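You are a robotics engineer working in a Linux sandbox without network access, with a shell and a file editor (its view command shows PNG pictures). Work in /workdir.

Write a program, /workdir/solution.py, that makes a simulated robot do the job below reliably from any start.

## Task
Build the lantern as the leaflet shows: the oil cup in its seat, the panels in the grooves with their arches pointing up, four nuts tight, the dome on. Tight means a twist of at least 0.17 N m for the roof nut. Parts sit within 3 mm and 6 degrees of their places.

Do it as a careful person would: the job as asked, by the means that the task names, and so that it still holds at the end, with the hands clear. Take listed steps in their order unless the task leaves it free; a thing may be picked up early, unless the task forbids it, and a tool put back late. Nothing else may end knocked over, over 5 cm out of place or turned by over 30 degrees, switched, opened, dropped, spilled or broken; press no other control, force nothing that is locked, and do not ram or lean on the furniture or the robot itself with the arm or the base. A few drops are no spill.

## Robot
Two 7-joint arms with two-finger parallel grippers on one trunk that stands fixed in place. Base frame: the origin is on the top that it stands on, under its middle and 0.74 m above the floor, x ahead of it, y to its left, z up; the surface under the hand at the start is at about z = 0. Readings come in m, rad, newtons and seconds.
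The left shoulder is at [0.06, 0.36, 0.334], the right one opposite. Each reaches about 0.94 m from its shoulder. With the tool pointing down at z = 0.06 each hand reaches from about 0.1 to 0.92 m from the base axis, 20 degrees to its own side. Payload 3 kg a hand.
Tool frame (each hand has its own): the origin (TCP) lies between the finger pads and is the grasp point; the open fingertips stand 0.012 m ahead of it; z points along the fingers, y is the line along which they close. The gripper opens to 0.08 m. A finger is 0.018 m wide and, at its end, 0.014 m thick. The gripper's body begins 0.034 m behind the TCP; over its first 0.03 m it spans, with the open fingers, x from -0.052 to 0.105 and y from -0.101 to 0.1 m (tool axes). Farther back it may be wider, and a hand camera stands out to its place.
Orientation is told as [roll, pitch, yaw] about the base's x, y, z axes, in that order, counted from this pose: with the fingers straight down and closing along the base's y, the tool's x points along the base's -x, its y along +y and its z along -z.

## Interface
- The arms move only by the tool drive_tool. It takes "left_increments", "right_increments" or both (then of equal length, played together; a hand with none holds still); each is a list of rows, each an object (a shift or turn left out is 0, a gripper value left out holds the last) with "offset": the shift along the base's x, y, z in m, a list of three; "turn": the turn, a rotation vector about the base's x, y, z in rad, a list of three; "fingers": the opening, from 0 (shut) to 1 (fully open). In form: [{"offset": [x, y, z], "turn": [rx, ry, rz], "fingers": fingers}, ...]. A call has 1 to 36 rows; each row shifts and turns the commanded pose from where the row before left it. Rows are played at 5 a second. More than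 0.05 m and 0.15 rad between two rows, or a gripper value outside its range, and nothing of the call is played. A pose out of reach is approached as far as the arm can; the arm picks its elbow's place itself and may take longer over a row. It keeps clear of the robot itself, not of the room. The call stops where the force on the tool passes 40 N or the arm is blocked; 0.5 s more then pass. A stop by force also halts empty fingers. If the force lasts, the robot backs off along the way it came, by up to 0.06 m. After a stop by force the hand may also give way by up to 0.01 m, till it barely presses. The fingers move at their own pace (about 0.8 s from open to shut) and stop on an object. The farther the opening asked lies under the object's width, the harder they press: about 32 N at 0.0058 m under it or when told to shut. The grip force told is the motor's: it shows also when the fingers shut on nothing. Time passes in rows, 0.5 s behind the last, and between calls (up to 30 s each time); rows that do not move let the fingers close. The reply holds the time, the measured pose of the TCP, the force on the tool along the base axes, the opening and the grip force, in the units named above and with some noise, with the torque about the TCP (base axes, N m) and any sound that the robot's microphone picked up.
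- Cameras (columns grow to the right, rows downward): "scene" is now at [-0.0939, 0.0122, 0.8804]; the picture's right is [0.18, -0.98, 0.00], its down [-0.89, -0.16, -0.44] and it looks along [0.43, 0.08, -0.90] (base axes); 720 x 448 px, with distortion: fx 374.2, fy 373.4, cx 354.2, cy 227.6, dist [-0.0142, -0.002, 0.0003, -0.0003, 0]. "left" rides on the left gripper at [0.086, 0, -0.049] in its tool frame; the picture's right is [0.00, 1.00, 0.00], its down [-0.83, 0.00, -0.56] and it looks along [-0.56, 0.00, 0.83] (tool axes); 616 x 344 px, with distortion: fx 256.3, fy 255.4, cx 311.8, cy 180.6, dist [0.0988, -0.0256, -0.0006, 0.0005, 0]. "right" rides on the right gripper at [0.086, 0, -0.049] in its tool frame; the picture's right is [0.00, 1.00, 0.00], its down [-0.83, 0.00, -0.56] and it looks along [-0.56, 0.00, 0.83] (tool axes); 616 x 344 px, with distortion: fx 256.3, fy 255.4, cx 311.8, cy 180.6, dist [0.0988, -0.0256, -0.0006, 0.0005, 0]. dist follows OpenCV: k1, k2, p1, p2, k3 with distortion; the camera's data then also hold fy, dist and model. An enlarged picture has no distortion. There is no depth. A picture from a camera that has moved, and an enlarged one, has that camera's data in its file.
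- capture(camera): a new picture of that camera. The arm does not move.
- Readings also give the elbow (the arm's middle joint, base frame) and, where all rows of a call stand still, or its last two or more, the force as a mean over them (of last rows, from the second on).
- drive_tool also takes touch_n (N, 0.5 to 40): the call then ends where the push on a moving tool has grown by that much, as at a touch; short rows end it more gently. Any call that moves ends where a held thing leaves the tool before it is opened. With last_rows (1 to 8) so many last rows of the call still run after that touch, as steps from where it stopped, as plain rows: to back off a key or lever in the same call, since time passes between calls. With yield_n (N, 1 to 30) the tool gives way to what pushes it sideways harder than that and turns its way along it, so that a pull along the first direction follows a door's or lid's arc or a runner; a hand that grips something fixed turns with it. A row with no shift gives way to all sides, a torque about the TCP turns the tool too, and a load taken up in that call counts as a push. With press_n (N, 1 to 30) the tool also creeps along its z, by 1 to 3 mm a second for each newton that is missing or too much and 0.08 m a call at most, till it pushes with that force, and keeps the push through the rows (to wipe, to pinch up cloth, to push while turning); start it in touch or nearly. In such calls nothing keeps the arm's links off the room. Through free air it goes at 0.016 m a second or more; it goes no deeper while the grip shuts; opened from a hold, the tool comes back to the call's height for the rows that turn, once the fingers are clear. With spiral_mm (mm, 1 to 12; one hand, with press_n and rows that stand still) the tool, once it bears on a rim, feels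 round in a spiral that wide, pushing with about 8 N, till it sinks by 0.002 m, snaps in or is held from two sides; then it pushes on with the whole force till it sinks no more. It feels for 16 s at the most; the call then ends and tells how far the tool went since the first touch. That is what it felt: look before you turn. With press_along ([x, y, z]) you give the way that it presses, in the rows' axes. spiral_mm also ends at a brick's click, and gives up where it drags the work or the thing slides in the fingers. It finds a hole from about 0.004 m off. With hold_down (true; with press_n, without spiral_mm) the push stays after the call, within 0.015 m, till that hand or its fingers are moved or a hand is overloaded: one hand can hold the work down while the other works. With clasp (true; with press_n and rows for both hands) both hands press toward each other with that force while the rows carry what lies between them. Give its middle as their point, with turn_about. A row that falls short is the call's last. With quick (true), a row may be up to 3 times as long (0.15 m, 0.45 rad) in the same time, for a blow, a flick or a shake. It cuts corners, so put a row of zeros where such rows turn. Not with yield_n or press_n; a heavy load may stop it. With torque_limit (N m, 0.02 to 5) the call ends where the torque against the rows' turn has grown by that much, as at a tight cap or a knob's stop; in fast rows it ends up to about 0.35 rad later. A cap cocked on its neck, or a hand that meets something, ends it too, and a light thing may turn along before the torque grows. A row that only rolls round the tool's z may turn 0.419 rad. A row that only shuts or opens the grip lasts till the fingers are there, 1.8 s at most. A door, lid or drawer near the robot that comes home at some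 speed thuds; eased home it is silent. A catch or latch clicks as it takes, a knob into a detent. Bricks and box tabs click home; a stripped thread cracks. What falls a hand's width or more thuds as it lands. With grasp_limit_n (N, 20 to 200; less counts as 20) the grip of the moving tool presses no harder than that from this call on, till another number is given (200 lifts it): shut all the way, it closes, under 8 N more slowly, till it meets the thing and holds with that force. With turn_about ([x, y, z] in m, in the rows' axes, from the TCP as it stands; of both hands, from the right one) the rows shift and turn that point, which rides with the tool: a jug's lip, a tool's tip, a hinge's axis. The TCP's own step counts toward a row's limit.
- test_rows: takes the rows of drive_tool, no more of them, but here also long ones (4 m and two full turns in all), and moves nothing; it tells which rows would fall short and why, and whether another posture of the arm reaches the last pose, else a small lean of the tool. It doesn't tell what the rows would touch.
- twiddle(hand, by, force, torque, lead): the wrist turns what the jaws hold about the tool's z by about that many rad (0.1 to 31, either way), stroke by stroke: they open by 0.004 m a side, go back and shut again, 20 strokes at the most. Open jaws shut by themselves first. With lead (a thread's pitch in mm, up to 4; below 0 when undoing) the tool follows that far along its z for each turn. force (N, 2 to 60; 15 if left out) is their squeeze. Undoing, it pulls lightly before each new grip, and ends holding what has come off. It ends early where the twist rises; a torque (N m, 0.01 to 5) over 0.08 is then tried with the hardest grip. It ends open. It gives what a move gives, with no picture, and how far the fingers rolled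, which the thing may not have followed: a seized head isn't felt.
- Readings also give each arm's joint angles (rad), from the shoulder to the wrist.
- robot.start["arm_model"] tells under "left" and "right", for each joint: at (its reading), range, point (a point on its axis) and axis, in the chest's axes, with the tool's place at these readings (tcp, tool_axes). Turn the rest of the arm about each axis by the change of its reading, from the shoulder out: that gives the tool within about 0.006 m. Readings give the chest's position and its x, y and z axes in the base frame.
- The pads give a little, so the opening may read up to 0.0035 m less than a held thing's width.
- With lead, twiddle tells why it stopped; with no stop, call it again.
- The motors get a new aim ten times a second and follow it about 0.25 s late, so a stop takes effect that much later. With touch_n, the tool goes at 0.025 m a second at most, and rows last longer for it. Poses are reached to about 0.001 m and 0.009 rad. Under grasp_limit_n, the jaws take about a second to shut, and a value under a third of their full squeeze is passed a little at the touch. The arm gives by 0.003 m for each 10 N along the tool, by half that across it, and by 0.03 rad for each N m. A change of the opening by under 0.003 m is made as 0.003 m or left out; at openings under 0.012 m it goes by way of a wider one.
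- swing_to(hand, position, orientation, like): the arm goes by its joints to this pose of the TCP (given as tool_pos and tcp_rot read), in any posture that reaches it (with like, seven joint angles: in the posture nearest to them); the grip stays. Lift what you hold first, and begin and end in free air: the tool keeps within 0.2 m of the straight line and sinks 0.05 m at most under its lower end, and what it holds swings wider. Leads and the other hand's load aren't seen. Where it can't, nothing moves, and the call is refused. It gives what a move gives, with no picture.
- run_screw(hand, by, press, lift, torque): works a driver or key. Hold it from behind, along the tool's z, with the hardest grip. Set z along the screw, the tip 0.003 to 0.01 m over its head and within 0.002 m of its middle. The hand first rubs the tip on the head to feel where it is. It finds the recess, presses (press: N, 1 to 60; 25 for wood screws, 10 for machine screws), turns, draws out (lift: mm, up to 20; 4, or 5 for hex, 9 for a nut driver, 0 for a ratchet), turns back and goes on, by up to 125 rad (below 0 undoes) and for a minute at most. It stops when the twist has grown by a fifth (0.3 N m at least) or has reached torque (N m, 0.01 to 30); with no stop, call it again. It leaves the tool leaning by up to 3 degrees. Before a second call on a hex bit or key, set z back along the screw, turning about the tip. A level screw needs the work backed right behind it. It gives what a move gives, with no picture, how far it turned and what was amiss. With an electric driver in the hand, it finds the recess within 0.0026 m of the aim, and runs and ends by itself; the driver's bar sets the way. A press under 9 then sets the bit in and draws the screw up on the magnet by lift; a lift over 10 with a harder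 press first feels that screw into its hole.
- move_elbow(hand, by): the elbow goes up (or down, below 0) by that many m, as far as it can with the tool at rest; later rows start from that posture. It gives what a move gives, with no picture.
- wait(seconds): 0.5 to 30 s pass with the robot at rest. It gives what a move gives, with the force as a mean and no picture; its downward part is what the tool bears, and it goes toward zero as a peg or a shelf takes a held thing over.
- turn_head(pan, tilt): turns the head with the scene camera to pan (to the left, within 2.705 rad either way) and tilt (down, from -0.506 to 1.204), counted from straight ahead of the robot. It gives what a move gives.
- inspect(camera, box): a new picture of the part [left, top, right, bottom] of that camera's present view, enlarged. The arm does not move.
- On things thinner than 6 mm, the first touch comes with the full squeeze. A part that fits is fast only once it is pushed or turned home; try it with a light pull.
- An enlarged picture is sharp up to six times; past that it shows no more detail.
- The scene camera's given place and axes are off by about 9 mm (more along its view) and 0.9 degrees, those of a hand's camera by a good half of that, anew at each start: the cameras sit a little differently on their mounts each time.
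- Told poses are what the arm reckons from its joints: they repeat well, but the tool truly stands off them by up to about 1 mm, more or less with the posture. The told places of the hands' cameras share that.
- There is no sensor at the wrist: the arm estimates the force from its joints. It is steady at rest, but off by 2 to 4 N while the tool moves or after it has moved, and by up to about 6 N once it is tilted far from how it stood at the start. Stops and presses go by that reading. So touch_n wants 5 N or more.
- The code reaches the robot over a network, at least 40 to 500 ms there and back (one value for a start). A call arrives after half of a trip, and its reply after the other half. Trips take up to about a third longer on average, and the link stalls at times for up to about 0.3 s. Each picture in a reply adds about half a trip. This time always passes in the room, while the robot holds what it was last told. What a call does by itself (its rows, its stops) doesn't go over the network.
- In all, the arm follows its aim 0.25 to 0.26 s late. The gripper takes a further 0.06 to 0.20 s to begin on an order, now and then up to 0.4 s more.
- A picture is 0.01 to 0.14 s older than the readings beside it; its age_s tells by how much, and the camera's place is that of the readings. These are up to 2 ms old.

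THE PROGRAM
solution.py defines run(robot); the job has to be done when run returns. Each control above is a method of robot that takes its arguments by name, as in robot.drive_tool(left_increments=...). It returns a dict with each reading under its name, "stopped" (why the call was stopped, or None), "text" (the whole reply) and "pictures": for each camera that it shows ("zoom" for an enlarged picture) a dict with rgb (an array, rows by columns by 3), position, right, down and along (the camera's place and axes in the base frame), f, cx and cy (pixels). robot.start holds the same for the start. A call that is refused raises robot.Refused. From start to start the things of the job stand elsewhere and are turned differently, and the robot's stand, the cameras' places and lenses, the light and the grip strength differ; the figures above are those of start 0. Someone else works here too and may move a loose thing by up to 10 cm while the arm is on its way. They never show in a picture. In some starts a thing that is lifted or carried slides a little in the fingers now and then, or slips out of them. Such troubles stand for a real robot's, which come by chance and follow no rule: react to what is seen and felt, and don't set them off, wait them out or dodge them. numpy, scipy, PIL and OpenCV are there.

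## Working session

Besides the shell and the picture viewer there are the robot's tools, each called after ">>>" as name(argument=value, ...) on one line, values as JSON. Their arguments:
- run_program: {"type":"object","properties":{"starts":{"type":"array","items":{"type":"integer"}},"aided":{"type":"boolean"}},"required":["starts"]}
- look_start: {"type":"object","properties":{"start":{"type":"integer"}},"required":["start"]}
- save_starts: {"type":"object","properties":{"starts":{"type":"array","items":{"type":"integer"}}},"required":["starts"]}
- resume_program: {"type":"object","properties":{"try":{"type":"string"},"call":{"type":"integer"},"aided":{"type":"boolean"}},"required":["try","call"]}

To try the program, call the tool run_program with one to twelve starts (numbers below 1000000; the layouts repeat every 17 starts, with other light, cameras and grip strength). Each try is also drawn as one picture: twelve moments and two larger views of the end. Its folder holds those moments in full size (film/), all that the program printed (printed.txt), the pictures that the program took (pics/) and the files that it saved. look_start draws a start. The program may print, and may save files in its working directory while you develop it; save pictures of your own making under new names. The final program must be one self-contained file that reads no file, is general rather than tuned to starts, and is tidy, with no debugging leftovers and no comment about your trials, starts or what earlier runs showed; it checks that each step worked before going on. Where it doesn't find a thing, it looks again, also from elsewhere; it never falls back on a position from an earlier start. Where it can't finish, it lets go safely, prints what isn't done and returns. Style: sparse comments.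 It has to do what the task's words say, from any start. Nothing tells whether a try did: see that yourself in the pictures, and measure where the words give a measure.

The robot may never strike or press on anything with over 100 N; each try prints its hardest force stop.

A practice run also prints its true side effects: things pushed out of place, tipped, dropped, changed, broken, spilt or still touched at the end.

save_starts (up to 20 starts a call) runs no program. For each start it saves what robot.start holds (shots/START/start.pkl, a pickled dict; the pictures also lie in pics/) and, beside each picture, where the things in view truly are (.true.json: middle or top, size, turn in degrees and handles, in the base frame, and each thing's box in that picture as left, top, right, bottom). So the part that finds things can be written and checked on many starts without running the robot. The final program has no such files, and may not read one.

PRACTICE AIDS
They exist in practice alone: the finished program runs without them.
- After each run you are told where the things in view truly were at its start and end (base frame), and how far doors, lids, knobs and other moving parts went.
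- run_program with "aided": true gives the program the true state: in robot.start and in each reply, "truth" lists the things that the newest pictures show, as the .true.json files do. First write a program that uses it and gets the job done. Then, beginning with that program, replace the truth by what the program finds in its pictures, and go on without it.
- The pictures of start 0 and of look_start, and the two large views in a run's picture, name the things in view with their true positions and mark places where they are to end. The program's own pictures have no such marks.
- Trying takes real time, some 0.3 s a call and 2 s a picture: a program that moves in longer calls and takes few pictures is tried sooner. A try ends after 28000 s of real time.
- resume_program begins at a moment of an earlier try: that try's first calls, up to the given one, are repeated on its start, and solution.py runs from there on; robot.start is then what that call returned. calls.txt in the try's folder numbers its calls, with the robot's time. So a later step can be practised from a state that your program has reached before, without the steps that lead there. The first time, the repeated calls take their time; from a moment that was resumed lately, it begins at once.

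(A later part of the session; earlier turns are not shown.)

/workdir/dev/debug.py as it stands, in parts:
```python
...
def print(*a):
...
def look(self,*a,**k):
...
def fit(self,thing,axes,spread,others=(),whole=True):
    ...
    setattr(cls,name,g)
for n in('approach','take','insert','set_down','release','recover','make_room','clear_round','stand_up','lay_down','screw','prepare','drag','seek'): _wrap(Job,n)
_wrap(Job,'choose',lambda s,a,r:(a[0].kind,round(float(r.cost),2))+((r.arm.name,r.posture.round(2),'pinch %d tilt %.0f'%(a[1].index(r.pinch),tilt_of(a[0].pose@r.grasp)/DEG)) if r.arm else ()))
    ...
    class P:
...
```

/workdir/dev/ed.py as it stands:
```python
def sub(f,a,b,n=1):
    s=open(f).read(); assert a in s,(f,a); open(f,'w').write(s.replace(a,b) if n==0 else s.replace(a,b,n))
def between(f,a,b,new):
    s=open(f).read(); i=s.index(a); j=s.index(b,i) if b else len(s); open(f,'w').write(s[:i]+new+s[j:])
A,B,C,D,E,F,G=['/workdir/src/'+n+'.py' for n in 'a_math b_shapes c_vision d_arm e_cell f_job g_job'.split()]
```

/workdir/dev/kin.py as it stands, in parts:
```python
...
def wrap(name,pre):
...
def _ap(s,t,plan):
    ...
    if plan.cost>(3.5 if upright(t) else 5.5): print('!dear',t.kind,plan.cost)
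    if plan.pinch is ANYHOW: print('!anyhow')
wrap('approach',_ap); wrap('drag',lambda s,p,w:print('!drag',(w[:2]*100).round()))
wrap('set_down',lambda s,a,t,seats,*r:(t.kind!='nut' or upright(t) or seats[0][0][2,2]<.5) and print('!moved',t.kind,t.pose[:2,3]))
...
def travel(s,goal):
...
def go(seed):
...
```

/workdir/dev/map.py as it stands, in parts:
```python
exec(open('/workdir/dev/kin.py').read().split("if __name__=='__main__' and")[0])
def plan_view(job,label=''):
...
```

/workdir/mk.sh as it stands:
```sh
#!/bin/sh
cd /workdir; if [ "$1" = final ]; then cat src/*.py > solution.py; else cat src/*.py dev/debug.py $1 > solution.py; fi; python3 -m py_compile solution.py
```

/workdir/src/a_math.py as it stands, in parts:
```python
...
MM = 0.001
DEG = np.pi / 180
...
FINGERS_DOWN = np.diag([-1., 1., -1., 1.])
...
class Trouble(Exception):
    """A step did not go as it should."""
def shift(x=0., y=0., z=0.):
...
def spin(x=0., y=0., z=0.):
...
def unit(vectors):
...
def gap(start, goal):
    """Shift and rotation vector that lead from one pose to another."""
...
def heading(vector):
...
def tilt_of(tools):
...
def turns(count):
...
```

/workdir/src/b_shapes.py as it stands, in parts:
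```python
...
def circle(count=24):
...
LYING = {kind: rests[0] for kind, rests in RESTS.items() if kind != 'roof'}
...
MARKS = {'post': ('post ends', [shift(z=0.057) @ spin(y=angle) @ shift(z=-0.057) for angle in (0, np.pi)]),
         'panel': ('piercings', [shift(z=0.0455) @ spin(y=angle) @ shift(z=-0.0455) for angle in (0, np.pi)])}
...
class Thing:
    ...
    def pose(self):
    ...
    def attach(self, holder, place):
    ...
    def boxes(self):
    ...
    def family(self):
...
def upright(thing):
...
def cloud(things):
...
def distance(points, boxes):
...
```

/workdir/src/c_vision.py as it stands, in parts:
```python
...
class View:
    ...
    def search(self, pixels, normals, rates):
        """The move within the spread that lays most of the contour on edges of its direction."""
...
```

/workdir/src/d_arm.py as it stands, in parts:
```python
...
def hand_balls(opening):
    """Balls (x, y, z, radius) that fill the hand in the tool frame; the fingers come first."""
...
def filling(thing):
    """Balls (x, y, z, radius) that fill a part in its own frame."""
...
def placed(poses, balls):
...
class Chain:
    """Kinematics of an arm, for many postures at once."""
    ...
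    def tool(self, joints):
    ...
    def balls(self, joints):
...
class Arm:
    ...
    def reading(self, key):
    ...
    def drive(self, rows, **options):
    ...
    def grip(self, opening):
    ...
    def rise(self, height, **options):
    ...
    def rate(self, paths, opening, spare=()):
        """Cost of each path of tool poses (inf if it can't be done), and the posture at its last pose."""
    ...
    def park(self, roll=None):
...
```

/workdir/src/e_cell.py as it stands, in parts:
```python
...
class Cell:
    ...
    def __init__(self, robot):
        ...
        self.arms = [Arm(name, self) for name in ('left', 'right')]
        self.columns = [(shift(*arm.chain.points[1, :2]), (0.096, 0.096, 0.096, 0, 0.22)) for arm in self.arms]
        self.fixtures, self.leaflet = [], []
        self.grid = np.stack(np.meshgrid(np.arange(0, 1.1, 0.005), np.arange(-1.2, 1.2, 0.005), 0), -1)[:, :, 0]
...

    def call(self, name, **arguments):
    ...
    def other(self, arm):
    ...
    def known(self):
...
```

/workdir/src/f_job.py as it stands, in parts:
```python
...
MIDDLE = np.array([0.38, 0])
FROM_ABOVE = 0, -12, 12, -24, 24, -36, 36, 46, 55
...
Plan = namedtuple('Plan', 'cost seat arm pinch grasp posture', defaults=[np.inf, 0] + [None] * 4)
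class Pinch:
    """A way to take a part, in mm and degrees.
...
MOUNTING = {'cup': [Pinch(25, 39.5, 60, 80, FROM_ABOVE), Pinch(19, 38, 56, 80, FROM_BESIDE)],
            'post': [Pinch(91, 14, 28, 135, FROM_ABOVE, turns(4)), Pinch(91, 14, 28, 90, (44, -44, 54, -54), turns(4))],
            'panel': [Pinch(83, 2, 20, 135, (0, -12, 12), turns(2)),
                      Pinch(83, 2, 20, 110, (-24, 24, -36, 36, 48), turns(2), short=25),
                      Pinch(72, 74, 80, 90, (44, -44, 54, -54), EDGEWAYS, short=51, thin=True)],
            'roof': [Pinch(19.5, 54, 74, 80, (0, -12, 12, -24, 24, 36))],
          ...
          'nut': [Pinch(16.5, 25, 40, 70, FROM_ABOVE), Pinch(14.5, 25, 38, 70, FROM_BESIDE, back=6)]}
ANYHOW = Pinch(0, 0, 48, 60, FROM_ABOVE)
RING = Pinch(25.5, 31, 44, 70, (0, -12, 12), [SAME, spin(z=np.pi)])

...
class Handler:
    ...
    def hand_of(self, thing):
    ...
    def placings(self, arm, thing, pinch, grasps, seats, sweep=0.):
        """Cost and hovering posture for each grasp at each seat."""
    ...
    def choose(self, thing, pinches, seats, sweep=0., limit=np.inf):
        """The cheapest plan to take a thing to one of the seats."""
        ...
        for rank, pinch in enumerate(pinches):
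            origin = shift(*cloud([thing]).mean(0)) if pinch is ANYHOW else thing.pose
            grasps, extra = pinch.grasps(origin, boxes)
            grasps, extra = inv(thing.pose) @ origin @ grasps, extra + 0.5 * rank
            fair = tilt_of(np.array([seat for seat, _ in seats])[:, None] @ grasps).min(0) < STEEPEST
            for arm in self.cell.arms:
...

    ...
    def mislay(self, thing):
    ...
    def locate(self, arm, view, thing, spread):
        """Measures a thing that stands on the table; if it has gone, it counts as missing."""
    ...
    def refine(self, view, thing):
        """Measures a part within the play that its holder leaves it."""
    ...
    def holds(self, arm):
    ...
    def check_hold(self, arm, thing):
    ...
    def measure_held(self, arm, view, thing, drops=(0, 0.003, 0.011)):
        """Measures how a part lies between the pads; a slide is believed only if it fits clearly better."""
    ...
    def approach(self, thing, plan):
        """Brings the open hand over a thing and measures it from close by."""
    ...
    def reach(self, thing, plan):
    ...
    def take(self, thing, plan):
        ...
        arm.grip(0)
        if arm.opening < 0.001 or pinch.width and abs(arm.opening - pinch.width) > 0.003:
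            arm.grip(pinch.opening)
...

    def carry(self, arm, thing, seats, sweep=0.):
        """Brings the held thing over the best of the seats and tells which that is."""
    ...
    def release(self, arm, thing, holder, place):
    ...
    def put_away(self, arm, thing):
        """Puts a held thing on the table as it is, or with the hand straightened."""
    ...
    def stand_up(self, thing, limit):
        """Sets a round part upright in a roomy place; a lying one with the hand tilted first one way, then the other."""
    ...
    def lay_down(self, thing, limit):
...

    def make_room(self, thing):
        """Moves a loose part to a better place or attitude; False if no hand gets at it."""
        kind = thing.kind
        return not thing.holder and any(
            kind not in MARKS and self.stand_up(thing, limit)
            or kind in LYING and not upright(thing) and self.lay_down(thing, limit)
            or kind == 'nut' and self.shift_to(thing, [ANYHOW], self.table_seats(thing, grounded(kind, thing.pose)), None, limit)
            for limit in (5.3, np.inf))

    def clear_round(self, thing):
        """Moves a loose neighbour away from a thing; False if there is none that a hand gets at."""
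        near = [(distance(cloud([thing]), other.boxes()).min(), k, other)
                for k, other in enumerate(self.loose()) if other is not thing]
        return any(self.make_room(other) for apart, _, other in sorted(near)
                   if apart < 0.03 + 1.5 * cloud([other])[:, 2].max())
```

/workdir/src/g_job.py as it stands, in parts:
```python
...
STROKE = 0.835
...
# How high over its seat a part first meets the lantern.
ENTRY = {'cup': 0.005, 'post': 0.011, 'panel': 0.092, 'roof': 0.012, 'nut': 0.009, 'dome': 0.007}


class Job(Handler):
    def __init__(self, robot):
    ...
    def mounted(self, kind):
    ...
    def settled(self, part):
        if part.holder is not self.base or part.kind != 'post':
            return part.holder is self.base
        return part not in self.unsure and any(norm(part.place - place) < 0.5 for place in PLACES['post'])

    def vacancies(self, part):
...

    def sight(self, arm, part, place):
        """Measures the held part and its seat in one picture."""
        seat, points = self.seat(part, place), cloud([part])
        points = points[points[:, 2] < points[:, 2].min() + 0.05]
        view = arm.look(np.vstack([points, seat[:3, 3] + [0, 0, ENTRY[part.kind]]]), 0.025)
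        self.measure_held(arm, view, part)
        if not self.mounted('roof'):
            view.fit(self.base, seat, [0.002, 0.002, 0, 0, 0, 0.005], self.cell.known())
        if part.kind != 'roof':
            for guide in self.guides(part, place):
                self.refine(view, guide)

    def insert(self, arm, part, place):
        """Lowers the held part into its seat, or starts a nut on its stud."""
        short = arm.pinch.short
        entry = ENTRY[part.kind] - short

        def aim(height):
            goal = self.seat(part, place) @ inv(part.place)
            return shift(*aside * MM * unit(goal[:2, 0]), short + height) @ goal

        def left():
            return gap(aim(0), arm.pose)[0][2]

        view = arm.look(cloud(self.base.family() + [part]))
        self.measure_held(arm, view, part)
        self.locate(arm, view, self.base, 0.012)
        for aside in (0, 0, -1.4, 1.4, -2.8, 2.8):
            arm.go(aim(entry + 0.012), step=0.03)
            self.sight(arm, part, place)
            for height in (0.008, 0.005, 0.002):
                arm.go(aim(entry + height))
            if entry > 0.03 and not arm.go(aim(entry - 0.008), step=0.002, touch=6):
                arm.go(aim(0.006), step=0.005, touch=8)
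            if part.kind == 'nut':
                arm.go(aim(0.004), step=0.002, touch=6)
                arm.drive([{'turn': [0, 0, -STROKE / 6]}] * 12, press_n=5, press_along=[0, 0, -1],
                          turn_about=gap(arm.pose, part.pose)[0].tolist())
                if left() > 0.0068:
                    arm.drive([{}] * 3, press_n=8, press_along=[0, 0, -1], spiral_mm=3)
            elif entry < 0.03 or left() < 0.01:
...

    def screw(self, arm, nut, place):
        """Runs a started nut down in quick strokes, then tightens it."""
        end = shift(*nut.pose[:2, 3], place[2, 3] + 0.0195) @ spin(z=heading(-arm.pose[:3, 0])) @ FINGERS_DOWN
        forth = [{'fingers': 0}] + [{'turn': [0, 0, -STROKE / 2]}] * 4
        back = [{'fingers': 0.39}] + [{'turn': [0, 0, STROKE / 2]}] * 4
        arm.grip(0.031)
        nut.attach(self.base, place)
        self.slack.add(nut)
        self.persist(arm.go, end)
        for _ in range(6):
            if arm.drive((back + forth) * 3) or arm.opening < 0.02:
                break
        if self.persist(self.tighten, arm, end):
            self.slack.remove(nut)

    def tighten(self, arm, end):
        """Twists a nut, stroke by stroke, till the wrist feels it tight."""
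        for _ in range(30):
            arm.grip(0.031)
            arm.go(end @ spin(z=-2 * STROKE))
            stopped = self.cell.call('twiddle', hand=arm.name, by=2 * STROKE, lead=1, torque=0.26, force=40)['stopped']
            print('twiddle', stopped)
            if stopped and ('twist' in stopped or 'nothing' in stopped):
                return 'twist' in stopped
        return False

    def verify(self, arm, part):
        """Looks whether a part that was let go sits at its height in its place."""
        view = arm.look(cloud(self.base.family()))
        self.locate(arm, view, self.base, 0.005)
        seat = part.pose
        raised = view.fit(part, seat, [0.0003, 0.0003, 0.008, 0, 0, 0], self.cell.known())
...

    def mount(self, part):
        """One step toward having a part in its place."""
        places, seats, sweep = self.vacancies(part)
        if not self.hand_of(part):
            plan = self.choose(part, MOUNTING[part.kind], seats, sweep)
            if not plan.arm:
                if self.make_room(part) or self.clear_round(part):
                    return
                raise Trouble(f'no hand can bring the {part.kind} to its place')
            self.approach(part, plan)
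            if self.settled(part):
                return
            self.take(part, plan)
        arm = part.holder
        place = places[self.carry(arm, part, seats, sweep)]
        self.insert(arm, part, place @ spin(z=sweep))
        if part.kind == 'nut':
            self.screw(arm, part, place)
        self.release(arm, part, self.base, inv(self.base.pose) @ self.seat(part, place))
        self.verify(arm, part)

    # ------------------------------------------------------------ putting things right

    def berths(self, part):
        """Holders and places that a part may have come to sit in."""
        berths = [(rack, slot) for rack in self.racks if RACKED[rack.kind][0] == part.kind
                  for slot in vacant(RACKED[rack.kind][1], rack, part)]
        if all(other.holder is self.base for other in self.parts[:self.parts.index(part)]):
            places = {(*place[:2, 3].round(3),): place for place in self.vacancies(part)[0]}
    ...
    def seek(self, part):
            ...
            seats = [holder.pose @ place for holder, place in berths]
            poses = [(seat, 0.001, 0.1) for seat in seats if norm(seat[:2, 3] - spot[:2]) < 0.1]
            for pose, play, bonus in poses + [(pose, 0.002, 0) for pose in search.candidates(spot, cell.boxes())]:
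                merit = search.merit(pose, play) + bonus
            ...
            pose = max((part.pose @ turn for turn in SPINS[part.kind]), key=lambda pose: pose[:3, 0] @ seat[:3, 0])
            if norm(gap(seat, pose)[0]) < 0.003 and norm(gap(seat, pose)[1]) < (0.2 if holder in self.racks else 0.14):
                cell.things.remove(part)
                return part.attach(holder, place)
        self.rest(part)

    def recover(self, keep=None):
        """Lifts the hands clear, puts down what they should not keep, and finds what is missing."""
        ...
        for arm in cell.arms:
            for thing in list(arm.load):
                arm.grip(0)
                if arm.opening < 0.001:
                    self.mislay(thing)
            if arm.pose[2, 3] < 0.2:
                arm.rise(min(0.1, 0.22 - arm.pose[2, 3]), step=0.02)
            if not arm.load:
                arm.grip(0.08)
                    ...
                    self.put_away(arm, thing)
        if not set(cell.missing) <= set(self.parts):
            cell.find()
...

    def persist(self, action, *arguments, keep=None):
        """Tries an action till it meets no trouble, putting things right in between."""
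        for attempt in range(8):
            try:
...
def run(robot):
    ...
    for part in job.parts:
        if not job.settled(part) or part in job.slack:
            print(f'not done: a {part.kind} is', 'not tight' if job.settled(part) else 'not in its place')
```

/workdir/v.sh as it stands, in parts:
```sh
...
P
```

```bash
cd /workdir && ./v.sh runs/033_start14 184 186; ./v.sh runs/033_start14 196 197;  ./v.sh runs/033_start14 206 207; grep -h "twiddle {" -A1 runs/032_start4/verbose.txt | grep -i -o "^ *[^|]*|[^|]*|" | sort | uniq -c | sort -rn | head -8
```

```text
[185] drive_tool {'right_increments': '1 rows sum [  0.17   0.73 -13.19] [-0.38  0.05 -0.05] []'} 
     tool_pos: [0.141, 0.1889, 0.1291] | tcp_rot: [-0.007, 0.628, 0.205] | contact_force: [-1.1, -0.4, -2.1] | wrist_torque: [-0.09, 0.08, 0.28] | opening: 0.0277 | grasp_force: 0.1 | joint angles: [1.033, 0.499, 0.258, 1.958, 0.478, 1.079, 0.764] | right joints allow a turn about the tool's z of: [1.396, -5.236]
[186] drive_tool {'right_increments': '9 rows sum [  0.5   -0.19 -32.1 ] [ 0.06  0.2  -0.21] []', 'touch_n': 7} 
     tool_pos: [0.1412, 0.189, 0.1103] | tcp_rot: [-0.007, 0.627, 0.203] | contact_force: [-0.9, 0.3, -1.3] | wrist_torque: [-0.03, 0.07, 0.27] | opening: 0.0277 | grasp_force: 0.1 | joint angles: [1.035, 0.536, 0.257, 1.955, 0.476, 1.047, 0.75] | right hand out of reach, approached as far as the arm can: row 7 (row 7: the arm would meet the robot's body; short by 0.004 m and 0.0 rad) | right joints allow a turn about the tool's z of: [1.396, -5.236]
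[196] drive_tool {'right_increments': '1 rows sum [  0.68  -0.25 -13.39] [0.37 0.34 0.89] []'} 
     tool_pos: [0.1447, 0.1885, 0.1296] | tcp_rot: [0.0, -0.639, -2.927] | contact_force: [0.5, -0.3, -0.6] | wrist_torque: [-0.05, 0.19, 0.1] | opening: 0.0275 | grasp_force: 0.0 | joint angles: [0.869, 0.529, 0.424, 1.957, 0.389, 1.063, -2.334] | right joints allow a turn about the tool's z of: [4.538, -2.094]
[197] drive_tool {'right_increments': '9 rows sum [ -0.52  -0.34 -32.6 ] [ 0.05 -0.14  0.51] []', 'touch_n': 7} 
     tool_pos: [0.1437, 0.1884, 0.1059] | tcp_rot: [-0.005, -0.635, -2.916] | contact_force: [-0.5, -0.9, -2.1] | wrist_torque: [0.08, -0.02, 0.19] | opening: 0.0275 | grasp_force: 0.1 | joint angles: [0.876, 0.576, 0.422, 1.957, 0.377, 1.018, -2.349] | right hand out of reach, approached as far as the arm can: row 8 (row 8: the arm would meet the robot's body; short by 0.004 m and 0.0 rad) | right joints allow a turn about the tool's z of: [2.618, 0.0]
[206] drive_tool {'right_increments': '1 rows sum [ -0.74   0.16 -13.29] [-0.5  -0.38 -1.22] []'} 
     tool_pos: [0.1408, 0.1892, 0.1291] | tcp_rot: [-0.011, 0.635, 0.194] | contact_force: [0.8, 1.4, -1.6] | wrist_torque: [-0.15, 0.27, 0.2] | opening: 0.0275 | grasp_force: 0.0 | joint angles: [0.951, 0.511, 0.346, 1.96, 0.438, 1.065, 0.796] | right joints allow a turn about the tool's z of: [1.396, -5.411]
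[207] drive_tool {'right_increments': '9 rows sum [  0.59  -0.48 -32.1 ] [ 0.31 -0.21  0.23] []', 'touch_n': 7} 
     tool_pos: [0.1414, 0.1892, 0.1089] | tcp_rot: [0.0, 0.63, 0.209] | contact_force: [0.4, -0.6, -1.3] | wrist_torque: [0.16, 0.14, 0.03] | opening: 0.0275 | grasp_force: 0.0 | joint angles: [0.953, 0.55, 0.344, 1.96, 0.433, 1.026, 0.773] | right hand out of reach, approached as far as the arm can: row 7 (row 7: the arm would meet the robot's body; short by 0.004 m and 0.0 rad) | right joints allow a turn about the tool's z of: [1.396, 0.0]
      1     t: 918.2 | left_tool_pos: [0.3171, 0.0225, 0.1273] |
      1     t: 900.4 | left_tool_pos: [0.3155, 0.0227, 0.1274] |
      1     t: 888.6 | left_tool_pos: [0.3155, 0.0233, 0.1276] |
      1     t: 876.6 | left_tool_pos: [0.3161, 0.0231, 0.1268] |
      1     t: 864.9 | left_tool_pos: [0.3165, 0.0234, 0.1272] |
      1     t: 756.9 | left_tool_pos: [0.3576, 0.0924, 0.1276] |
      1     t: 738.8 | left_tool_pos: [0.3587, 0.0933, 0.128] |
      1     t: 726.9 | left_tool_pos: [0.3584, 0.0928, 0.1281] |
```

```bash
cd /workdir && cat > /tmp/t.py <<'EOF'
exec(open('/workdir/dev/lib.py').read())
import re
st=pickle.load(open('/workdir/shots/14/start.pkl','rb'))
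ch={n:Chain(st['arm_model'][n],st['chest position']) for n in('left','right')}
for r in sorted(glob.glob('/workdir/runs/*/verbose.txt')):
    for l in open(r):
        if "robot's body" in l:
            n='right' if 'right hand out' in l else 'left'
            j=np.array(eval(re.search(n+r'_joint angles: (\[.*?\])',l)[1])); op=float(re.search(n+r'_opening: ([\d.]+)',l)[1])
            T=ch[n].tool(j); hb=hand_balls(op); P=np.vstack([placed(T,hb),ch[n].balls(j)[9:]]); R=np.r_[hb[:,3],ch[n].radii[9:]]
            d=np.min([np.hypot(P[:,0]-.06,P[:,1]-y) for y in(.36,-.36)],0)-R
            k=np.argsort(d)[:3]; print(r[14:28],n,T[:3,3],'tilt %.0f'%(tilt_of(T)/DEG),[(int(i),round(d[i]*1000),round(P[i,2]*1000)) for i in k],re.search(r'short by [\d.]+',l)[0])
EOF
python3 /tmp/t.py | tail -30
```

```text
013_start5/ver right [0.24 0.28 0.11] tilt 1 [(17, 97, 190), (8, 97, 167), (9, 118, 167)] short by 0.005
013_start5/ver right [0.24 0.28 0.11] tilt 1 [(17, 96, 191), (8, 96, 168), (9, 117, 168)] short by 0.004
013_start5/ver right [0.24 0.28 0.11] tilt 0 [(17, 97, 189), (8, 97, 166), (9, 118, 166)] short by 0.005
013_start5/ver right [0.24 0.28 0.11] tilt 1 [(17, 95, 190), (8, 95, 167), (9, 116, 167)] short by 0.005
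013_start5/ver right [0.24 0.28 0.11] tilt 1 [(17, 96, 188), (8, 96, 165), (9, 117, 165)] short by 0.005
013_start5/ver right [0.24 0.28 0.11] tilt 1 [(8, 96, 166), (17, 96, 189), (9, 117, 166)] short by 0.005
013_start5/ver right [0.24 0.28 0.11] tilt 1 [(17, 96, 190), (8, 96, 168), (9, 117, 167)] short by 0.005
013_start5/ver right [0.24 0.28 0.11] tilt 1 [(8, 97, 167), (17, 97, 190), (9, 118, 167)] short by 0.005Traceback (most recent call last):
  File "/tmp/t.py", line 9, in <module>
    j=np.array(eval(re.search(n+r'_joint angles: (\[.*?\])',l)[1])); op=float(re.search(n+r'_opening: ([\d.]+)',l)[1])
                    ~~~~~~~~~~~~~~~~~~~~~~~~~~~~~~~~~~~~~~~~~~^^^
TypeError: 'NoneType' object is not subscriptable
```

```bash
cd /workdir && sed -i "s/if \"robot's body\" in l:/if \"robot's body\" in l and '_joint angles' in l:/" /tmp/t.py && python3 /tmp/t.py | grep -v ^013 | tail -30
```

```text
025_start7/ver left [ 0.17 -0.24  0.06] tilt 15 [(21, 105, 136), (16, 107, 114), (15, 116, 114)] short by 0.015
033_start14/ve right [0.14 0.19 0.11] tilt 36 [(16, 106, 152), (21, 112, 171), (15, 124, 153)] short by 0.004
033_start14/ve right [0.14 0.19 0.11] tilt 36 [(8, 108, 148), (17, 114, 167), (9, 125, 148)] short by 0.004
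033_start14/ve right [0.14 0.19 0.11] tilt 36 [(16, 106, 152), (21, 112, 171), (15, 124, 152)] short by 0.004
```

```bash
cd /workdir && cat > /tmp/e2.py <<'EOF'
exec(open('/workdir/dev/ed.py').read())
sub(E,"""        self.columns = [(shift(*arm.chain.points[1, :2]), (0.096, 0.096, 0.096, 0, 0.22)) for arm in self.arms]
""","""        self.columns = [(shift(*arm.chain.points[1, :2]), (radius, radius, radius, 0, top))
                        for arm in self.arms for radius, top in ((0.096, 0.22), (0.101, 0.152))]
""")
sub(F,"ANYHOW = Pinch(0, 0, 48, 60, FROM_ABOVE)\n","SHUT = Pinch(0, 0, 0, 70, (0, -20, 20, -40, 40), turns(12), back=12)\n")
sub(F,"""            origin = shift(*cloud([thing]).mean(0)) if pinch is ANYHOW else thing.pose
            grasps, extra = pinch.grasps(origin, boxes)
            grasps, extra = inv(thing.pose) @ origin @ grasps, extra + 0.5 * rank
""","""            grasps, extra = pinch.grasps(thing.pose, boxes)
            extra += 0.5 * rank
""")
sub(F,"if arm.opening < 0.001 or pinch.width and abs(arm.opening - pinch.width) > 0.003:","if arm.opening < 0.001 or abs(arm.opening - pinch.width) > 0.003:")
between(F,"    def make_room(","    def clear_round(",'''    def make_room(self, thing):
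        """Moves a loose part to a better place or attitude; False if no hand gets at it."""
        return not thing.holder and any(
            thing.kind not in MARKS and self.stand_up(thing, limit)
            or thing.kind in LYING and not upright(thing) and self.lay_down(thing, limit) for limit in (5.3, np.inf))

    def open_ways(self, thing):
        """Short shifts over the table that nothing bars to a thing, those to the most room first."""
        balls, ways = placed(thing.pose, filling(thing)), np.insert(0.06 * circle(16), 2, 0, 1)
        tracks = balls + np.linspace(0, ways, 7, axis=1)[:, :, None]
        room = distance(tracks, self.cell.boxes([thing]) + self.cell.columns).min(2)
        ends = tracks[:, -1].mean(1)
        costs = norm(ends[:, :2] - MIDDLE, axis=1) - 3 * np.minimum(room[:, -1], 0.08)
        fair = (room.min(1) > min(room[0, 0] - 0.003, 0.02)) & (ends[:, 1] > self.cell.right + 0.06)
        return [ways[k] for k in np.argsort(costs) if fair[k]]

    def rake(self, thing):
        """Pushes a loose part toward open ground with the shut fingers, or draws it with their tips on top of it."""
        balls = filling(thing)
        spots, low = placed(thing.pose, balls), cloud([thing])[:, 2].min()
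        top = max(spots, key=lambda spot: spot[2] - 2 * norm((spot - spots.mean(0))[:2])) + [0, 0, balls[0, 3]]
        for way, behind in product(self.open_ways(thing), (True, False)[int(top[2] - low < 0.012):]):
            back = behind * (0.025 - ((cloud([thing]) - top) @ unit(way)).min())
            tools = shift(*top - back * unit(way) - [0, 0, behind * (top[2] - low - 0.008)]) @ SHUT.poses
            way = way + back * unit(way) / 2
            paths = np.stack([shift(*way * part + [0, 0, up * (top[2] - low + 0.04)]) @ tools
                              for part, up in ((1, 1), (1, 0), (0.5, 0), (0, 0), (0, 1))], 1)
            for arm in self.cell.arms:
                costs, postures = arm.rate(paths, 0, [thing])
                costs += 2 * tilt_of(tools)
                if np.isfinite(costs.min()):
                    self.cell.other(arm).park()
                    arm.travel(postures[costs.argmin()])
                    arm.go(shift(z=0.02) @ tools[costs.argmin()], opening=0)
                    self.mislay(thing)
                    arm.go(shift(z=-0.003 if behind else -0.015) @ tools[costs.argmin()], step=0.002, touch=6)
                    arm.go(shift(*way) @ arm.pose, step=0.004, touch=15)
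                    return True
        return False

''')
# ---- job
sub(G,"""        if part.holder is not self.base or part.kind != 'post':
            return part.holder is self.base
""","""        if part.holder is not self.base or part.kind != 'post':
            return part.holder is self.base and part not in self.slack
""")
sub(G,"""ENTRY = {'cup': 0.005, 'post': 0.011, 'panel': 0.092, 'roof': 0.012, 'nut': 0.009, 'dome': 0.007}
""","""ENTRY = {'cup': 0.005, 'post': 0.011, 'panel': 0.092, 'roof': 0.012, 'nut': 0.009, 'dome': 0.007}
# How far over its seat it may be let go.
HOME = {'cup': 0.003, 'post': 0.005, 'panel': 0.02, 'roof': 0.005, 'nut': 0.007, 'dome': 0.004}
""")
between(G,"    def sight(","    def screw(",'''    def sight(self, arm, part, place):
        """Measures the held part and its seat, first in a wide picture, then in a close one."""
        view = arm.look(cloud(self.base.family() + [part]))
        self.measure_held(arm, view, part)
        self.locate(arm, view, self.base, 0.006)
        seat, points = self.seat(part, place), cloud([part])
        points = points[points[:, 2] < points[:, 2].min() + 0.05]
        view = arm.look(np.vstack([points, seat[:3, 3] + [0, 0, ENTRY[part.kind]]]), 0.025)
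        self.measure_held(arm, view, part, [0])
        if not self.mounted('roof'):
            view.fit(self.base, seat, [0.002, 0.002, 0, 0, 0, 0.005], self.cell.known())
        if part.kind != 'roof':
            for guide in self.guides(part, place):
                self.refine(view, guide)

    def twist(self, arm, nut, angle, **options):
        arm.drive([{'turn': [0, 0, angle / 12]}] * 12, turn_about=gap(arm.pose, nut.pose)[0].tolist(), **options)

    def insert(self, arm, part, place):
        """Lowers the held part into its seat, or starts a nut on its stud."""
        short = arm.pinch.short
        entry = ENTRY[part.kind] - short

        def aim(height):
            goal = self.seat(part, place) @ inv(part.place)
            return shift(*aside * MM * unit(goal[:2, 0]), short + height) @ goal

        def left():
            return gap(aim(0), arm.pose)[0][2]

        view = arm.look(cloud(self.base.family() + [part]))
        self.measure_held(arm, view, part)
        self.locate(arm, view, self.base, 0.012)
        for aside in (0, 0, -1.4, 1.4, -2.8, 2.8):
            arm.go(aim(entry + 0.012), step=0.03)
            self.sight(arm, part, place)
            for height in (0.008, 0.005, 0.002):
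                arm.go(aim(entry + height))
            if entry > 0.03 and not arm.go(aim(entry - 0.008), step=0.002, touch=6):
                arm.go(aim(0.006), step=0.005, touch=8)
            if part.kind == 'nut':
                arm.go(aim(0.004), step=0.002, touch=6)
                self.twist(arm, part, -2 * STROKE, press_n=5, press_along=[0, 0, -1])
                if left() > 0.0068:
                    arm.drive([{}] * 3, press_n=8, press_along=[0, 0, -1], spiral_mm=3)
            elif entry < 0.03 or left() < 0.01:
                arm.go(aim(0 if short else -0.004), step=0.002, touch=6)
            print(part.kind, 'left', (gap(aim(0), arm.pose)[0] / MM).round(1), arm.reading('contact_force'))
            self.check_hold(arm, part)
            if left() < HOME[part.kind]:
                return
            if part.kind == 'nut':
                self.twist(arm, part, 2 * STROKE)
            if not self.withdraw(arm, entry + 0.012 - left()):
                return
        raise Trouble(f'the {part.kind} does not go into its place')

    def withdraw(self, arm, height):
        """Lifts a hand; False if what it holds is fast."""
        arm.rise(0.002)
        return not arm.rise(max(height - 0.002, 0.002), step=0.003, touch=12)

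''')
between(G,"    def screw(","    def tighten(",'''    def screw(self, arm, nut, place):
        """Runs a started nut down in quick strokes, then tightens it."""
        end = shift(*nut.pose[:2, 3], place[2, 3] + 0.0195) @ spin(z=heading(-arm.pose[:3, 0])) @ FINGERS_DOWN
        forth = [{'fingers': 0}] + [{'turn': [0, 0, -STROKE / 2]}] * 4
        back = [{'fingers': 0.39}] + [{'turn': [0, 0, STROKE / 2]}] * 4
        arm.grip(0.031)
        nut.attach(self.base, place)
        self.slack.add(nut)
        arm.go(end)
        for _ in range(6):
            if arm.drive((back + forth) * 3, torque_limit=0.3) or arm.opening < 0.02:
                break
        if self.tighten(arm, end):
            self.slack.remove(nut)

    def return_to(self, nut):
        """Brings an open hand down round a nut that is on its stud, and tells which hand that is."""
        pinch, seats, plans = MOUNTING['nut'][0], [(nut.pose @ yaw, 0) for yaw in turns(24)], []
        for arm in self.cell.arms:
            costs, postures = self.placings(arm, nut, pinch, pinch.poses[:1], seats, STROKE)
            plans.append(Plan(costs.min(), 0, arm, pinch, pinch.poses[costs.argmin()], postures[0, costs.argmin()]))
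        plan = min(plans, key=lambda plan: plan.cost)
        if np.isinf(plan.cost):
            raise Trouble('no hand reaches the nut on its stud')
        self.approach(nut, plan)
        self.reach(nut, plan)
        plan.arm.pinch = pinch
        plan.arm.go(plan.arm.pose @ spin(z=STROKE))
        return plan.arm

''')
between(G,"    def mount(","    # ------------------------------------------------------------ putting",'''    def mount(self, part):
        """One step toward having a part in its place."""
        places, seats, sweep = self.vacancies(part)
        if part in self.slack and part.holder is self.base:
            arm, place = self.return_to(part), min(places, key=lambda place: norm((place - part.place)[:3, 3]))
        else:
            if not self.hand_of(part):
                plan = self.choose(part, MOUNTING[part.kind], seats, sweep)
                if not plan.arm:
                    return self.free(part)
                self.approach(part, plan)
                if self.settled(part):
                    return
                self.take(part, plan)
            arm = part.holder
            place = places[self.carry(arm, part, seats, sweep)]
            self.insert(arm, part, place @ spin(z=sweep))
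        if part.kind == 'nut':
            self.screw(arm, part, place)
        self.release(arm, part, self.base, inv(self.base.pose) @ self.seat(part, place))
        self.verify(arm, part)

    def free(self, part):
        """Moves a part that no hand can mount from where it is, or else what is in its way."""
        if not (self.make_room(part) or self.clear_round(part) or not part.holder and self.rake(part)):
            raise Trouble(f'no hand can bring the {part.kind} to its place')

''')
sub(G,"""            if norm(gap(seat, pose)[0]) < 0.003 and norm(gap(seat, pose)[1]) < (0.2 if holder in self.racks else 0.14):
                cell.things.remove(part)
                return part.attach(holder, place)
""","""            way, turn = gap(seat, pose)
            proud = np.clip(way[2], 0, 0.007) * (part.kind == 'nut')
            if norm(way - [0, 0, proud]) < 0.003 and norm(turn) < (0.2 if holder in self.racks else 0.14):
                cell.things.remove(part)
                self.slack |= {part} if part.kind == 'nut' else set()
                return part.attach(holder, shift(z=proud) @ place)
""")
sub(G,"""            poses = [(seat, 0.001, 0.1) for seat in seats if norm(seat[:2, 3] - spot[:2]) < 0.1]
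""","""            seats += [shift(z=0.006) @ seat for seat in seats if part.kind == 'nut']
            poses = [(seat, 0.001, 0.1) for seat in seats if norm(seat[:2, 3] - spot[:2]) < 0.1]
""")
sub(G,"""            if arm.pose[2, 3] < 0.2:
                arm.rise(min(0.1, 0.22 - arm.pose[2, 3]), step=0.02)
""","""            if arm.load and arm.pose[2, 3] < 0.2 and not self.withdraw(arm, 0.02):
                arm.grip(arm.pinch.opening)
                self.mislay(arm.load[0])
            if arm.pose[2, 3] < 0.2:
                arm.rise(min(0.1, 0.22 - arm.pose[2, 3]), step=0.02)
""")
sub(G,"for attempt in range(8):","for attempt in range(12):")
sub(G,"""        if not job.settled(part) or part in job.slack:
            print(f'not done: a {part.kind} is', 'not tight' if job.settled(part) else 'not in its place')""","""        if not job.settled(part):
            print(f'not done: a {part.kind} is not', 'tight' if part.kind == 'nut' else 'in its place')""")
sub('/workdir/dev/debug.py','ANYHOW','SHUT',0)
sub('/workdir/dev/debug.py',"'drag','seek')","'drag','seek','rake','return_to')")
sub('/workdir/dev/kin.py',"    if plan.pinch is ANYHOW: print('!anyhow')\n","")
sub('/workdir/dev/kin.py',"wrap('approach',_ap);","wrap('approach',_ap); wrap('rake',lambda s,t:print('!rake',t.kind,t.pose[:3,3]));")
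EOF
python3 /tmp/e2.py && ./mk.sh && grep -h "twiddle {" -A1 runs/032_start4/verbose.txt | grep -v "^--" | tail -4 | cut -c1-1200
```

```text
[619] twiddle {'hand': 'right', 'by': 1.67, 'lead': 1, 'torque': 0.26, 'force': 40} 
    t: 1307.4 | left_tool_pos: [0.3309, 0.3602, 0.6137] | left_tcp_rot: [-0.002, 0.0, -0.245] | left_contact_force: [-0.6, 0.4, -1.2] | left_mean force: [-0.6, 0.29, -1.27] | left_wrist_torque: [0.07, -0.02, -0.28] | left_opening: 0.0408 | left_grasp_force: 0.1 | left_joint angles: [0.01, -0.75, -0.007, 2.0, -0.002, 1.894, -0.239] | left_elbow: [-0.0951, 0.362, 0.6211] | right_tool_pos: [0.2404, 0.0598, 0.127] | right_tcp_rot: [-0.004, -0.005, 0.381] | right_contact_force: [-1.4, 1.2, 0.4] | right_mean force: [-1.13, 1.17, 0.62] | right_wrist_torque: [-0.07, -0.07, 0.28] | right_opening: 0.0379 | right_grasp_force: 0.0 | right_joint angles: [0.942, 0.124, 0.215, 2.546, -0.072, 0.475, 0.838] | right_elbow: [0.1159, -0.253, 0.638] | chest position: [0.0001, -0.0001, 0.3339] | chest axes: [[1.0, 0.0, 0.0], [0.0, 1.0, 0.0], [0.0, 0.0, 1.0]] | head pan, tilt: [0.157, 1.065] | fingers rolled: 1.676 | strokes: 4
[622] twiddle {'hand': 'right', 'by': 1.67, 'lead': 1, 'torque': 0.26, 'force': 40} 
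    t: 1326.4 | left_tool_pos: [0.3309, 0.3602, 0.6137] | left_tcp_rot: [-0.002, 0.0, -0.245] | left_contact_force: [-0.5, 0.3, -1.3] | left_mean force: [-0.52, 0.4, -1.26] | left_wrist_torque: [0.07, -0.02, -0.27] | left_opening: 0.0408 | left_grasp_force: 0.0 | left_joint angles: [0.01, -0.75, -0.007, 2.0, -0.002, 1.894, -0.239] | left_elbow: [-0.0951, 0.362, 0.6211] | right_tool_pos: [0.2403, 0.0603, 0.1273] | right_tcp_rot: [-0.002, 0.002, 0.986] | right_contact_force: [-1.6, -0.2, -0.6] | right_mean force: [-1.58, -0.21, -0.56] | right_wrist_torque: [0.06, -0.16, 0.21] | right_opening: 0.0379 | right_grasp_force: 0.0 | right_joint angles: [0.848, 0.129, 0.305, 2.541, -0.087, 0.482, 0.243] | right_elbow: [0.12, -0.2549, 0.6372] | chest position: [0.0001, -0.0001, 0.3339] | chest axes: [[1.0, 0.0, 0.0], [0.0, 1.0, 0.0], [0.0, 0.0, 1.0]] | head pan, tilt: [0.157, 1.065] | fingers rolled: 0.838 | strokes: 2 | stopped: the twist at the wrist rose to the torque asked for
```

```bash
cd /workdir && grep -h "twiddle" runs/*/log.txt runs/*/printed.txt 2>/dev/null | sed 's/^\[[^]]*\] *//' | cut -c1-160 | sort | uniq -c | sort -rn | head; cat > /tmp/e3.py <<'EOF'
exec(open('/workdir/dev/ed.py').read())
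between(G,"    def screw(","    def return_to(",'''    def screw(self, arm, nut, place):
        """Runs a nut that has just been started down in quick strokes, then twists it till the wrist feels it tight."""
        end = shift(*nut.pose[:2, 3], place[2, 3] + 0.0195) @ spin(z=heading(-arm.pose[:3, 0])) @ FINGERS_DOWN
        forth = [{'fingers': 0}] + [{'turn': [0, 0, -STROKE / 2]}] * 4
        back = [{'fingers': 0.39}] + [{'turn': [0, 0, STROKE / 2]}] * 4
        started = nut.holder is arm
        arm.grip(0.031)
        nut.attach(self.base, place)
        self.slack.add(nut)
        arm.go(end)
        for _ in range(6 * started):
            if arm.drive((back + forth) * 3) or arm.opening < 0.02:
                break
        if self.tighten(arm, end):
            self.slack.remove(nut)

    def tighten(self, arm, end):
        for _ in range(32):
            arm.grip(0.031)
            arm.go(end @ spin(z=-2 * STROKE))
            stopped = self.cell.call('twiddle', hand=arm.name, by=2 * STROKE, lead=1, torque=0.26, force=40)['stopped']
            print('twiddle', stopped)
            if stopped and ('twist' in stopped or 'nothing' in stopped):
                return 'twist' in stopped
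        return False

''')
EOF
python3 /tmp/e3.py && ./mk.sh && grep -n "def tighten" src/g_job.py
```

```text
     89 ## twiddle None
     35 STOP twiddle the jaws are shut, and hold nothing
     30 ## twiddle the jaws are shut, and hold nothing
     24 STOP twiddle the twist at the wrist rose to the torque asked for
     22 ## twiddle the twist at the wrist rose to the torque asked for
      1 twiddle 138.4 [0.3884, -0.0677, 0.1331] [0.002, 0.002, -1.503] F [0.0, 1.0, 1.5] T [-0.04, -0.02, -0.37] o 0.0 3.3 q7 2.046 {'fingers rolled': 0.0, 'strokes': 0
      1 twiddle 136.1 [0.3884, -0.0677, 0.1331] [0.002, 0.002, -1.503] F [-0.2, 1.1, 1.6] T [-0.06, -0.03, -0.37] o 0.0 4.1 q7 2.046 {'fingers rolled': 0.0, 'strokes': 
      1 twiddle 132.4 [0.3884, -0.0677, 0.1332] [0.002, 0.002, -1.503] F [-0.1, 1.0, 1.7] T [-0.06, -0.02, -0.36] o 0.0413 0.1 q7 2.047 {'heard': 'thud', 'fingers rolle
      1 STOP twiddle the grip shut on nothing
      1 HEARD twiddle thud
228:    def tighten(self, arm, end):
253:    def tighten(self, arm, end):
```

```bash
cd /workdir && cat > /tmp/e4.py <<'EOF'
exec(open('/workdir/dev/ed.py').read())
between(G,'''    def tighten(self, arm, end):
        """Twists''',"    def verify(","")
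between(G,"    def recover(","        if not set(cell.missing)",'''    def lift_clear(self, arm):
        """Raises a hand with its part, or without it if that is gone or fast."""
        low = arm.pose[2, 3] < 0.2
        for thing in list(arm.load):
            arm.grip(0)
            if arm.opening < 0.001 or low and not self.withdraw(arm, 0.02):
                self.mislay(thing)
        if not arm.load and arm.reading('grasp_force') > 5:
            arm.grip(arm.opening + 0.008)
        if low:
            arm.rise(min(0.1, 0.22 - arm.pose[2, 3]), step=0.02)
        if not arm.load:
            arm.grip(0.08)

    def recover(self, keep=None):
        """Lifts the hands clear, puts down what they should not keep, and finds what is missing."""
        cell = self.cell
        for arm in cell.arms:
            self.lift_clear(arm)
            arm.patience -= 1
            for thing in list(arm.load):
                if thing is not keep or arm.patience < 0 or not self.holds(arm):
                    self.put_away(arm, thing)
''')
sub(G,"""            try:
                for thing in list(arm.load):
                    self.put_away(arm, thing)
                arm.park()""","""            try:
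                self.lift_clear(arm)
                for thing in list(arm.load):
                    self.put_away(arm, thing)
                arm.park()""")
EOF
python3 /tmp/e4.py && ./mk.sh && time python3 dev/b1.py 032_start1 032_start3 032_start5 033_start9 033_start14 033_start2 2>&1 | cut -c1-200 | sort > /tmp/b_before.txt; cat /tmp/b_before.txt | wc -l; grep -v "OK " /tmp/b_before.txt | grep -v "no truth"
```

```text
81
  flat = local[..., :2] / local[..., 2:]
/workdir/src/c_vision.py:287: RuntimeWarning: divide by zero encountered in divide
032_start3 736 nut BAD 11s 0 good - | bad 0.42 (0.35 0.14) err [ 40.5 -88.7   4.9] tilt 2/123 z 120
032_start3 743 nut BAD 9s 0 good - | bad 0.43 (0.31 0.24) err [-27.7 -98.1 -81.7] tilt 34/123 z 120
032_start3 750 nut BAD 9s 0 good - | bad 0.47 (0.35 0.23) err [-15.5 -87.  -97.9] tilt 26/123 z 120
032_start3 757 nut BAD 10s 0 good - | bad 0.43 (0.35 0.16) err [-38.4 -76.4  -0.7] tilt 34/123 z 120
032_start3 793 nut BAD 11s 0 good - | bad 0.35 (0.31 0.08) err [ -36.5  -79.7 -109.3] tilt 110/123 z 120
032_start3 800 nut BAD 11s 0 good - | bad 0.37 (0.35 0.04) err [-35.1 -70.9  -1.4] tilt 5/123 z 120
032_start3 830 nut BAD 11s 0 good - | bad 0.52 (0.31 0.42) err [-17.5 -61.8 -97.4] tilt 61/0 z 126
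032_start5 380 panel BAD 7s 0 good - | bad 0.69 (0.58 0.23) err [-1.9  2.5 -0. ] tilt 179/0 z 59
033_start14 324 post BAD 13s 0 good - | bad 0.00 (0.00 0.00) err [-141.6  -39.8    1. ] tilt 30/0 z 58
033_start14 331 post BAD 12s 0 good - | bad 0.21 (0.23 -0.04) err [ 48.9 133.9  11.6] tilt 31/0 z 58
033_start14 337 post BAD 13s 0 good - | bad 0.21 (0.22 -0.03) err [  0.4 143.9 -18.4] tilt 58/0 z 58
033_start14 344 post BAD 16s 0 good - | bad 0.00 (0.00 0.00) err [  26.4 -163.5   -3.8] tilt 140/0 z 58
033_start14 379 post BAD 13s 0 good - | bad 0.01 (0.01 0.00) err [  75.  -159.7   -2.1] tilt 47/0 z 58
033_start14 387 post BAD 17s 0 good - | bad 0.00 (0.00 0.00) err [  42.8  161.1 2949.6] tilt 88/0 z 58
033_start14 395 post BAD 14s 0 good - | bad 0.13 (0.13 -0.00) err [-121.5  136.2  -17.1] tilt 47/0 z 58
033_start14 402 post BAD 13s 0 good - | bad 0.17 (0.17 0.00) err [-111.9  149.5  -14.7] tilt 44/0 z 58
033_start14 410 post BAD 7s 0 good - | bad 0.47 (0.48 -0.02) err [-105.7 -431.4  -48.6] tilt 90/0 z 58
033_start14 418 post BAD 7s 0 good - | bad 0.28 (0.28 -0.00) err [-245.9 -244.1  -49.4] tilt 93/0 z 58
033_start14 430 post BAD 7s 0 good - | bad 0.27 (0.29 -0.04) err [ 146.2 -305.6  -39.9] tilt 105/0 z 58
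033_start2 1038 nut BAD 9s 0 good - | bad 0.61 (0.38 0.45) err [ -64.9    0.2 -110.5] tilt 101/0 z 125
033_start2 1045 nut BAD 10s 0 good - | bad 0.56 (0.36 0.40) err [  1.2  41.2 -58.9] tilt 94/0 z 125
033_start2 1056 nut BAD 11s 0 good - | bad 0.55 (0.34 0.43) err [ 24.2  -6.5 -92.4] tilt 109/0 z 131
033_start2 1063 nut BAD 8s 0 good - | bad 0.51 (0.29 0.45) err [ -83.4   35.1 -112.1] tilt 69/0 z 125
033_start2 1099 nut BAD 9s 0 good - | bad 0.61 (0.38 0.46) err [  -1.3    3.4 -114. ] tilt 123/0 z 125
033_start2 1106 nut BAD 10s 0 good - | bad 0.56 (0.36 0.40) err [ -6.8  27.6 -85.6] tilt 69/0 z 125
033_start2 1114 nut BAD 10s 0 good - | bad 0.57 (0.37 0.41) err [ 19.6  -4.5 -88.9] tilt 107/0 z 125
033_start2 1123 nut BAD 10s 0 good - | bad 0.55 (0.33 0.45) err [ -85.3   30.1 -106.3] tilt 70/0 z 125
033_start2 1131 nut BAD 12s 0 good - | bad 0.62 (0.39 0.47) err [-47.3  55.8  -7. ] tilt 72/0 z 125
033_start2 1157 nut BAD 9s 0 good - | bad 0.48 (0.27 0.42) err [  18.4  -59.8 -113. ] tilt 77/0 z 131
033_start2 1166 nut BAD 10s 0 good - | bad 0.60 (0.40 0.41) err [-77.1  62.6 -63.3] tilt 79/0 z 125
033_start2 1174 nut BAD 10s 0 good - | bad 0.58 (0.36 0.43) err [-84.8  -7.1 -96.6] tilt 100/0 z 126
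033_start2 1185 nut BAD 11s 0 good - | bad 0.58 (0.35 0.47) err [  -9.1  -78.2 -121.3] tilt 112/0 z 131
033_start2 1221 nut BAD 9s 0 good - | bad 0.52 (0.31 0.42) err [ 26.4  -2.1 -92.8] tilt 115/0 z 131
033_start2 1229 nut BAD 11s 0 good - | bad 0.55 (0.33 0.44) err [ 26.3  -0.8 -83.2] tilt 112/0 z 131
033_start2 1236 nut BAD 9s 0 good - | bad 0.52 (0.29 0.46) err [  -9.5  -80.3 -120.4] tilt 113/0 z 131
033_start2 1247 nut BAD 10s 0 good - | bad 0.56 (0.34 0.44) err [ -13.4  -73.9 -113.9] tilt 81/0 z 131
033_start2 1255 nut BAD 9s 0 good - | bad 0.63 (0.42 0.42) err [-35.7  51.7  -6.7] tilt 80/0 z 125
033_start2 1263 nut BAD 10s 0 good - | bad 0.54 (0.30 0.48) err [ 21.3  15.9 -73.4] tilt 80/0 z 131
033_start2 1274 nut BAD 9s 0 good - | bad 0.17 (0.17 -0.00) err [ 139.6  158.9 -107.4] tilt 79/0 z 126
033_start2 1317 nut BAD 8s 0 good - | bad 0.58 (0.35 0.47) err [ -80.6    8.8 -113.9] tilt 107/0 z 125
033_start2 1324 nut BAD 10s 0 good - | bad 0.52 (0.30 0.44) err [  -4.3    1.9 -106.9] tilt 76/0 z 125
033_start2 1333 nut BAD 9s 0 good - | bad 0.47 (0.23 0.47) err [ 13.2 -96.3 -97. ] tilt 94/0 z 131
033_start2 544 roof BAD 8s 2 good 0.63 (0.52 0.22) err [-0.4 -0.6 -0.1] tilt 0/0 z 114 | bad 0.73 (0.62 0.22) err [ -0.4  -0.8 -14.8] tilt 180/0 z 114
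033_start2 725 nut BAD 17s 0 good - | bad 0.13 (0.13 -0.01) err [ -11.9 -139.9  175.2] tilt 100/123 z 11
033_start2 732 nut BAD 10s 7 good 0.92 (0.48 0.87) err [-0.2 -0.3 -1. ] tilt 123/123 z 11 | bad 0.95 (0.53 0.84) err [-9.2  2.1  4.9] tilt 54/123 z 11
033_start2 739 nut BAD 18s 0 good - | bad 0.13 (0.13 -0.01) err [ -56.  -160.9  263.8] tilt 29/123 z 11
033_start2 747 nut BAD 9s 0 good - | bad 0.25 (0.26 -0.00) err [-223.2   60.7  110.6] tilt 13/123 z 11
033_start2 782 nut BAD 13s 5 good 0.91 (0.48 0.86) err [-0.2 -0.4 -0.9] tilt 124/123 z 11 | bad 0.98 (0.55 0.84) err [-9.   1.7  4.5] tilt 54/123 z 11
033_start2 789 nut BAD 18s 0 good - | bad 0.15 (0.15 -0.01) err [  -9.9 -150.   187.6] tilt 17/123 z 11
033_start2 796 nut BAD 11s 4 good 0.91 (0.48 0.86) err [-0.2 -0.5 -1. ] tilt 123/123 z 11 | bad 0.95 (0.53 0.83) err [-9.1  1.8  4.8] tilt 54/123 z 11
033_start2 804 nut BAD 10s 0 good - | bad 0.32 (0.32 -0.00) err [-224.9   59.6  105.7] tilt 39/123 z 11
033_start2 811 nut BAD 9s 0 good - | bad 0.27 (0.27 -0.00) err [-223.2   60.4  109.7] tilt 14/123 z 11
033_start2 836 nut BAD 11s 4 good 0.91 (0.47 0.86) err [-0.3 -0.2 -1.2] tilt 123/123 z 11 | bad 0.95 (0.54 0.83) err [-9.1  1.9  4.3] tilt 54/123 z 11
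033_start2 843 nut BAD 13s 2 good 0.91 (0.47 0.87) err [-0.1 -0.3 -1. ] tilt 123/123 z 11 | bad 0.95 (0.53 0.84) err [-9.1  2.   4.9] tilt 54/123 z 11
033_start2 850 nut BAD 16s 0 good - | bad 0.14 (0.14 -0.01) err [  19.  -131.5  123.6] tilt 98/123 z 11
033_start2 858 nut BAD 11s 0 good - | bad 0.28 (0.28 -0.01) err [-223.7   60.4  111. ] tilt 15/123 z 11
033_start2 893 nut BAD 10s 0 good - | bad 0.17 (0.17 0.00) err [-129.   306.     9.3] tilt 81/123 z 11
033_start9 417 panel BAD 7s 4 good 1.05 (0.68 0.76) err [-0.6  0.3 -0.2] tilt 105/105 z 48 | bad 1.06 (0.68 0.76) err [-0.6  0.3 -0.2] tilt 74/105 z 48
real	7m3.196s
user	13m11.003s
sys	0m34.545s
```

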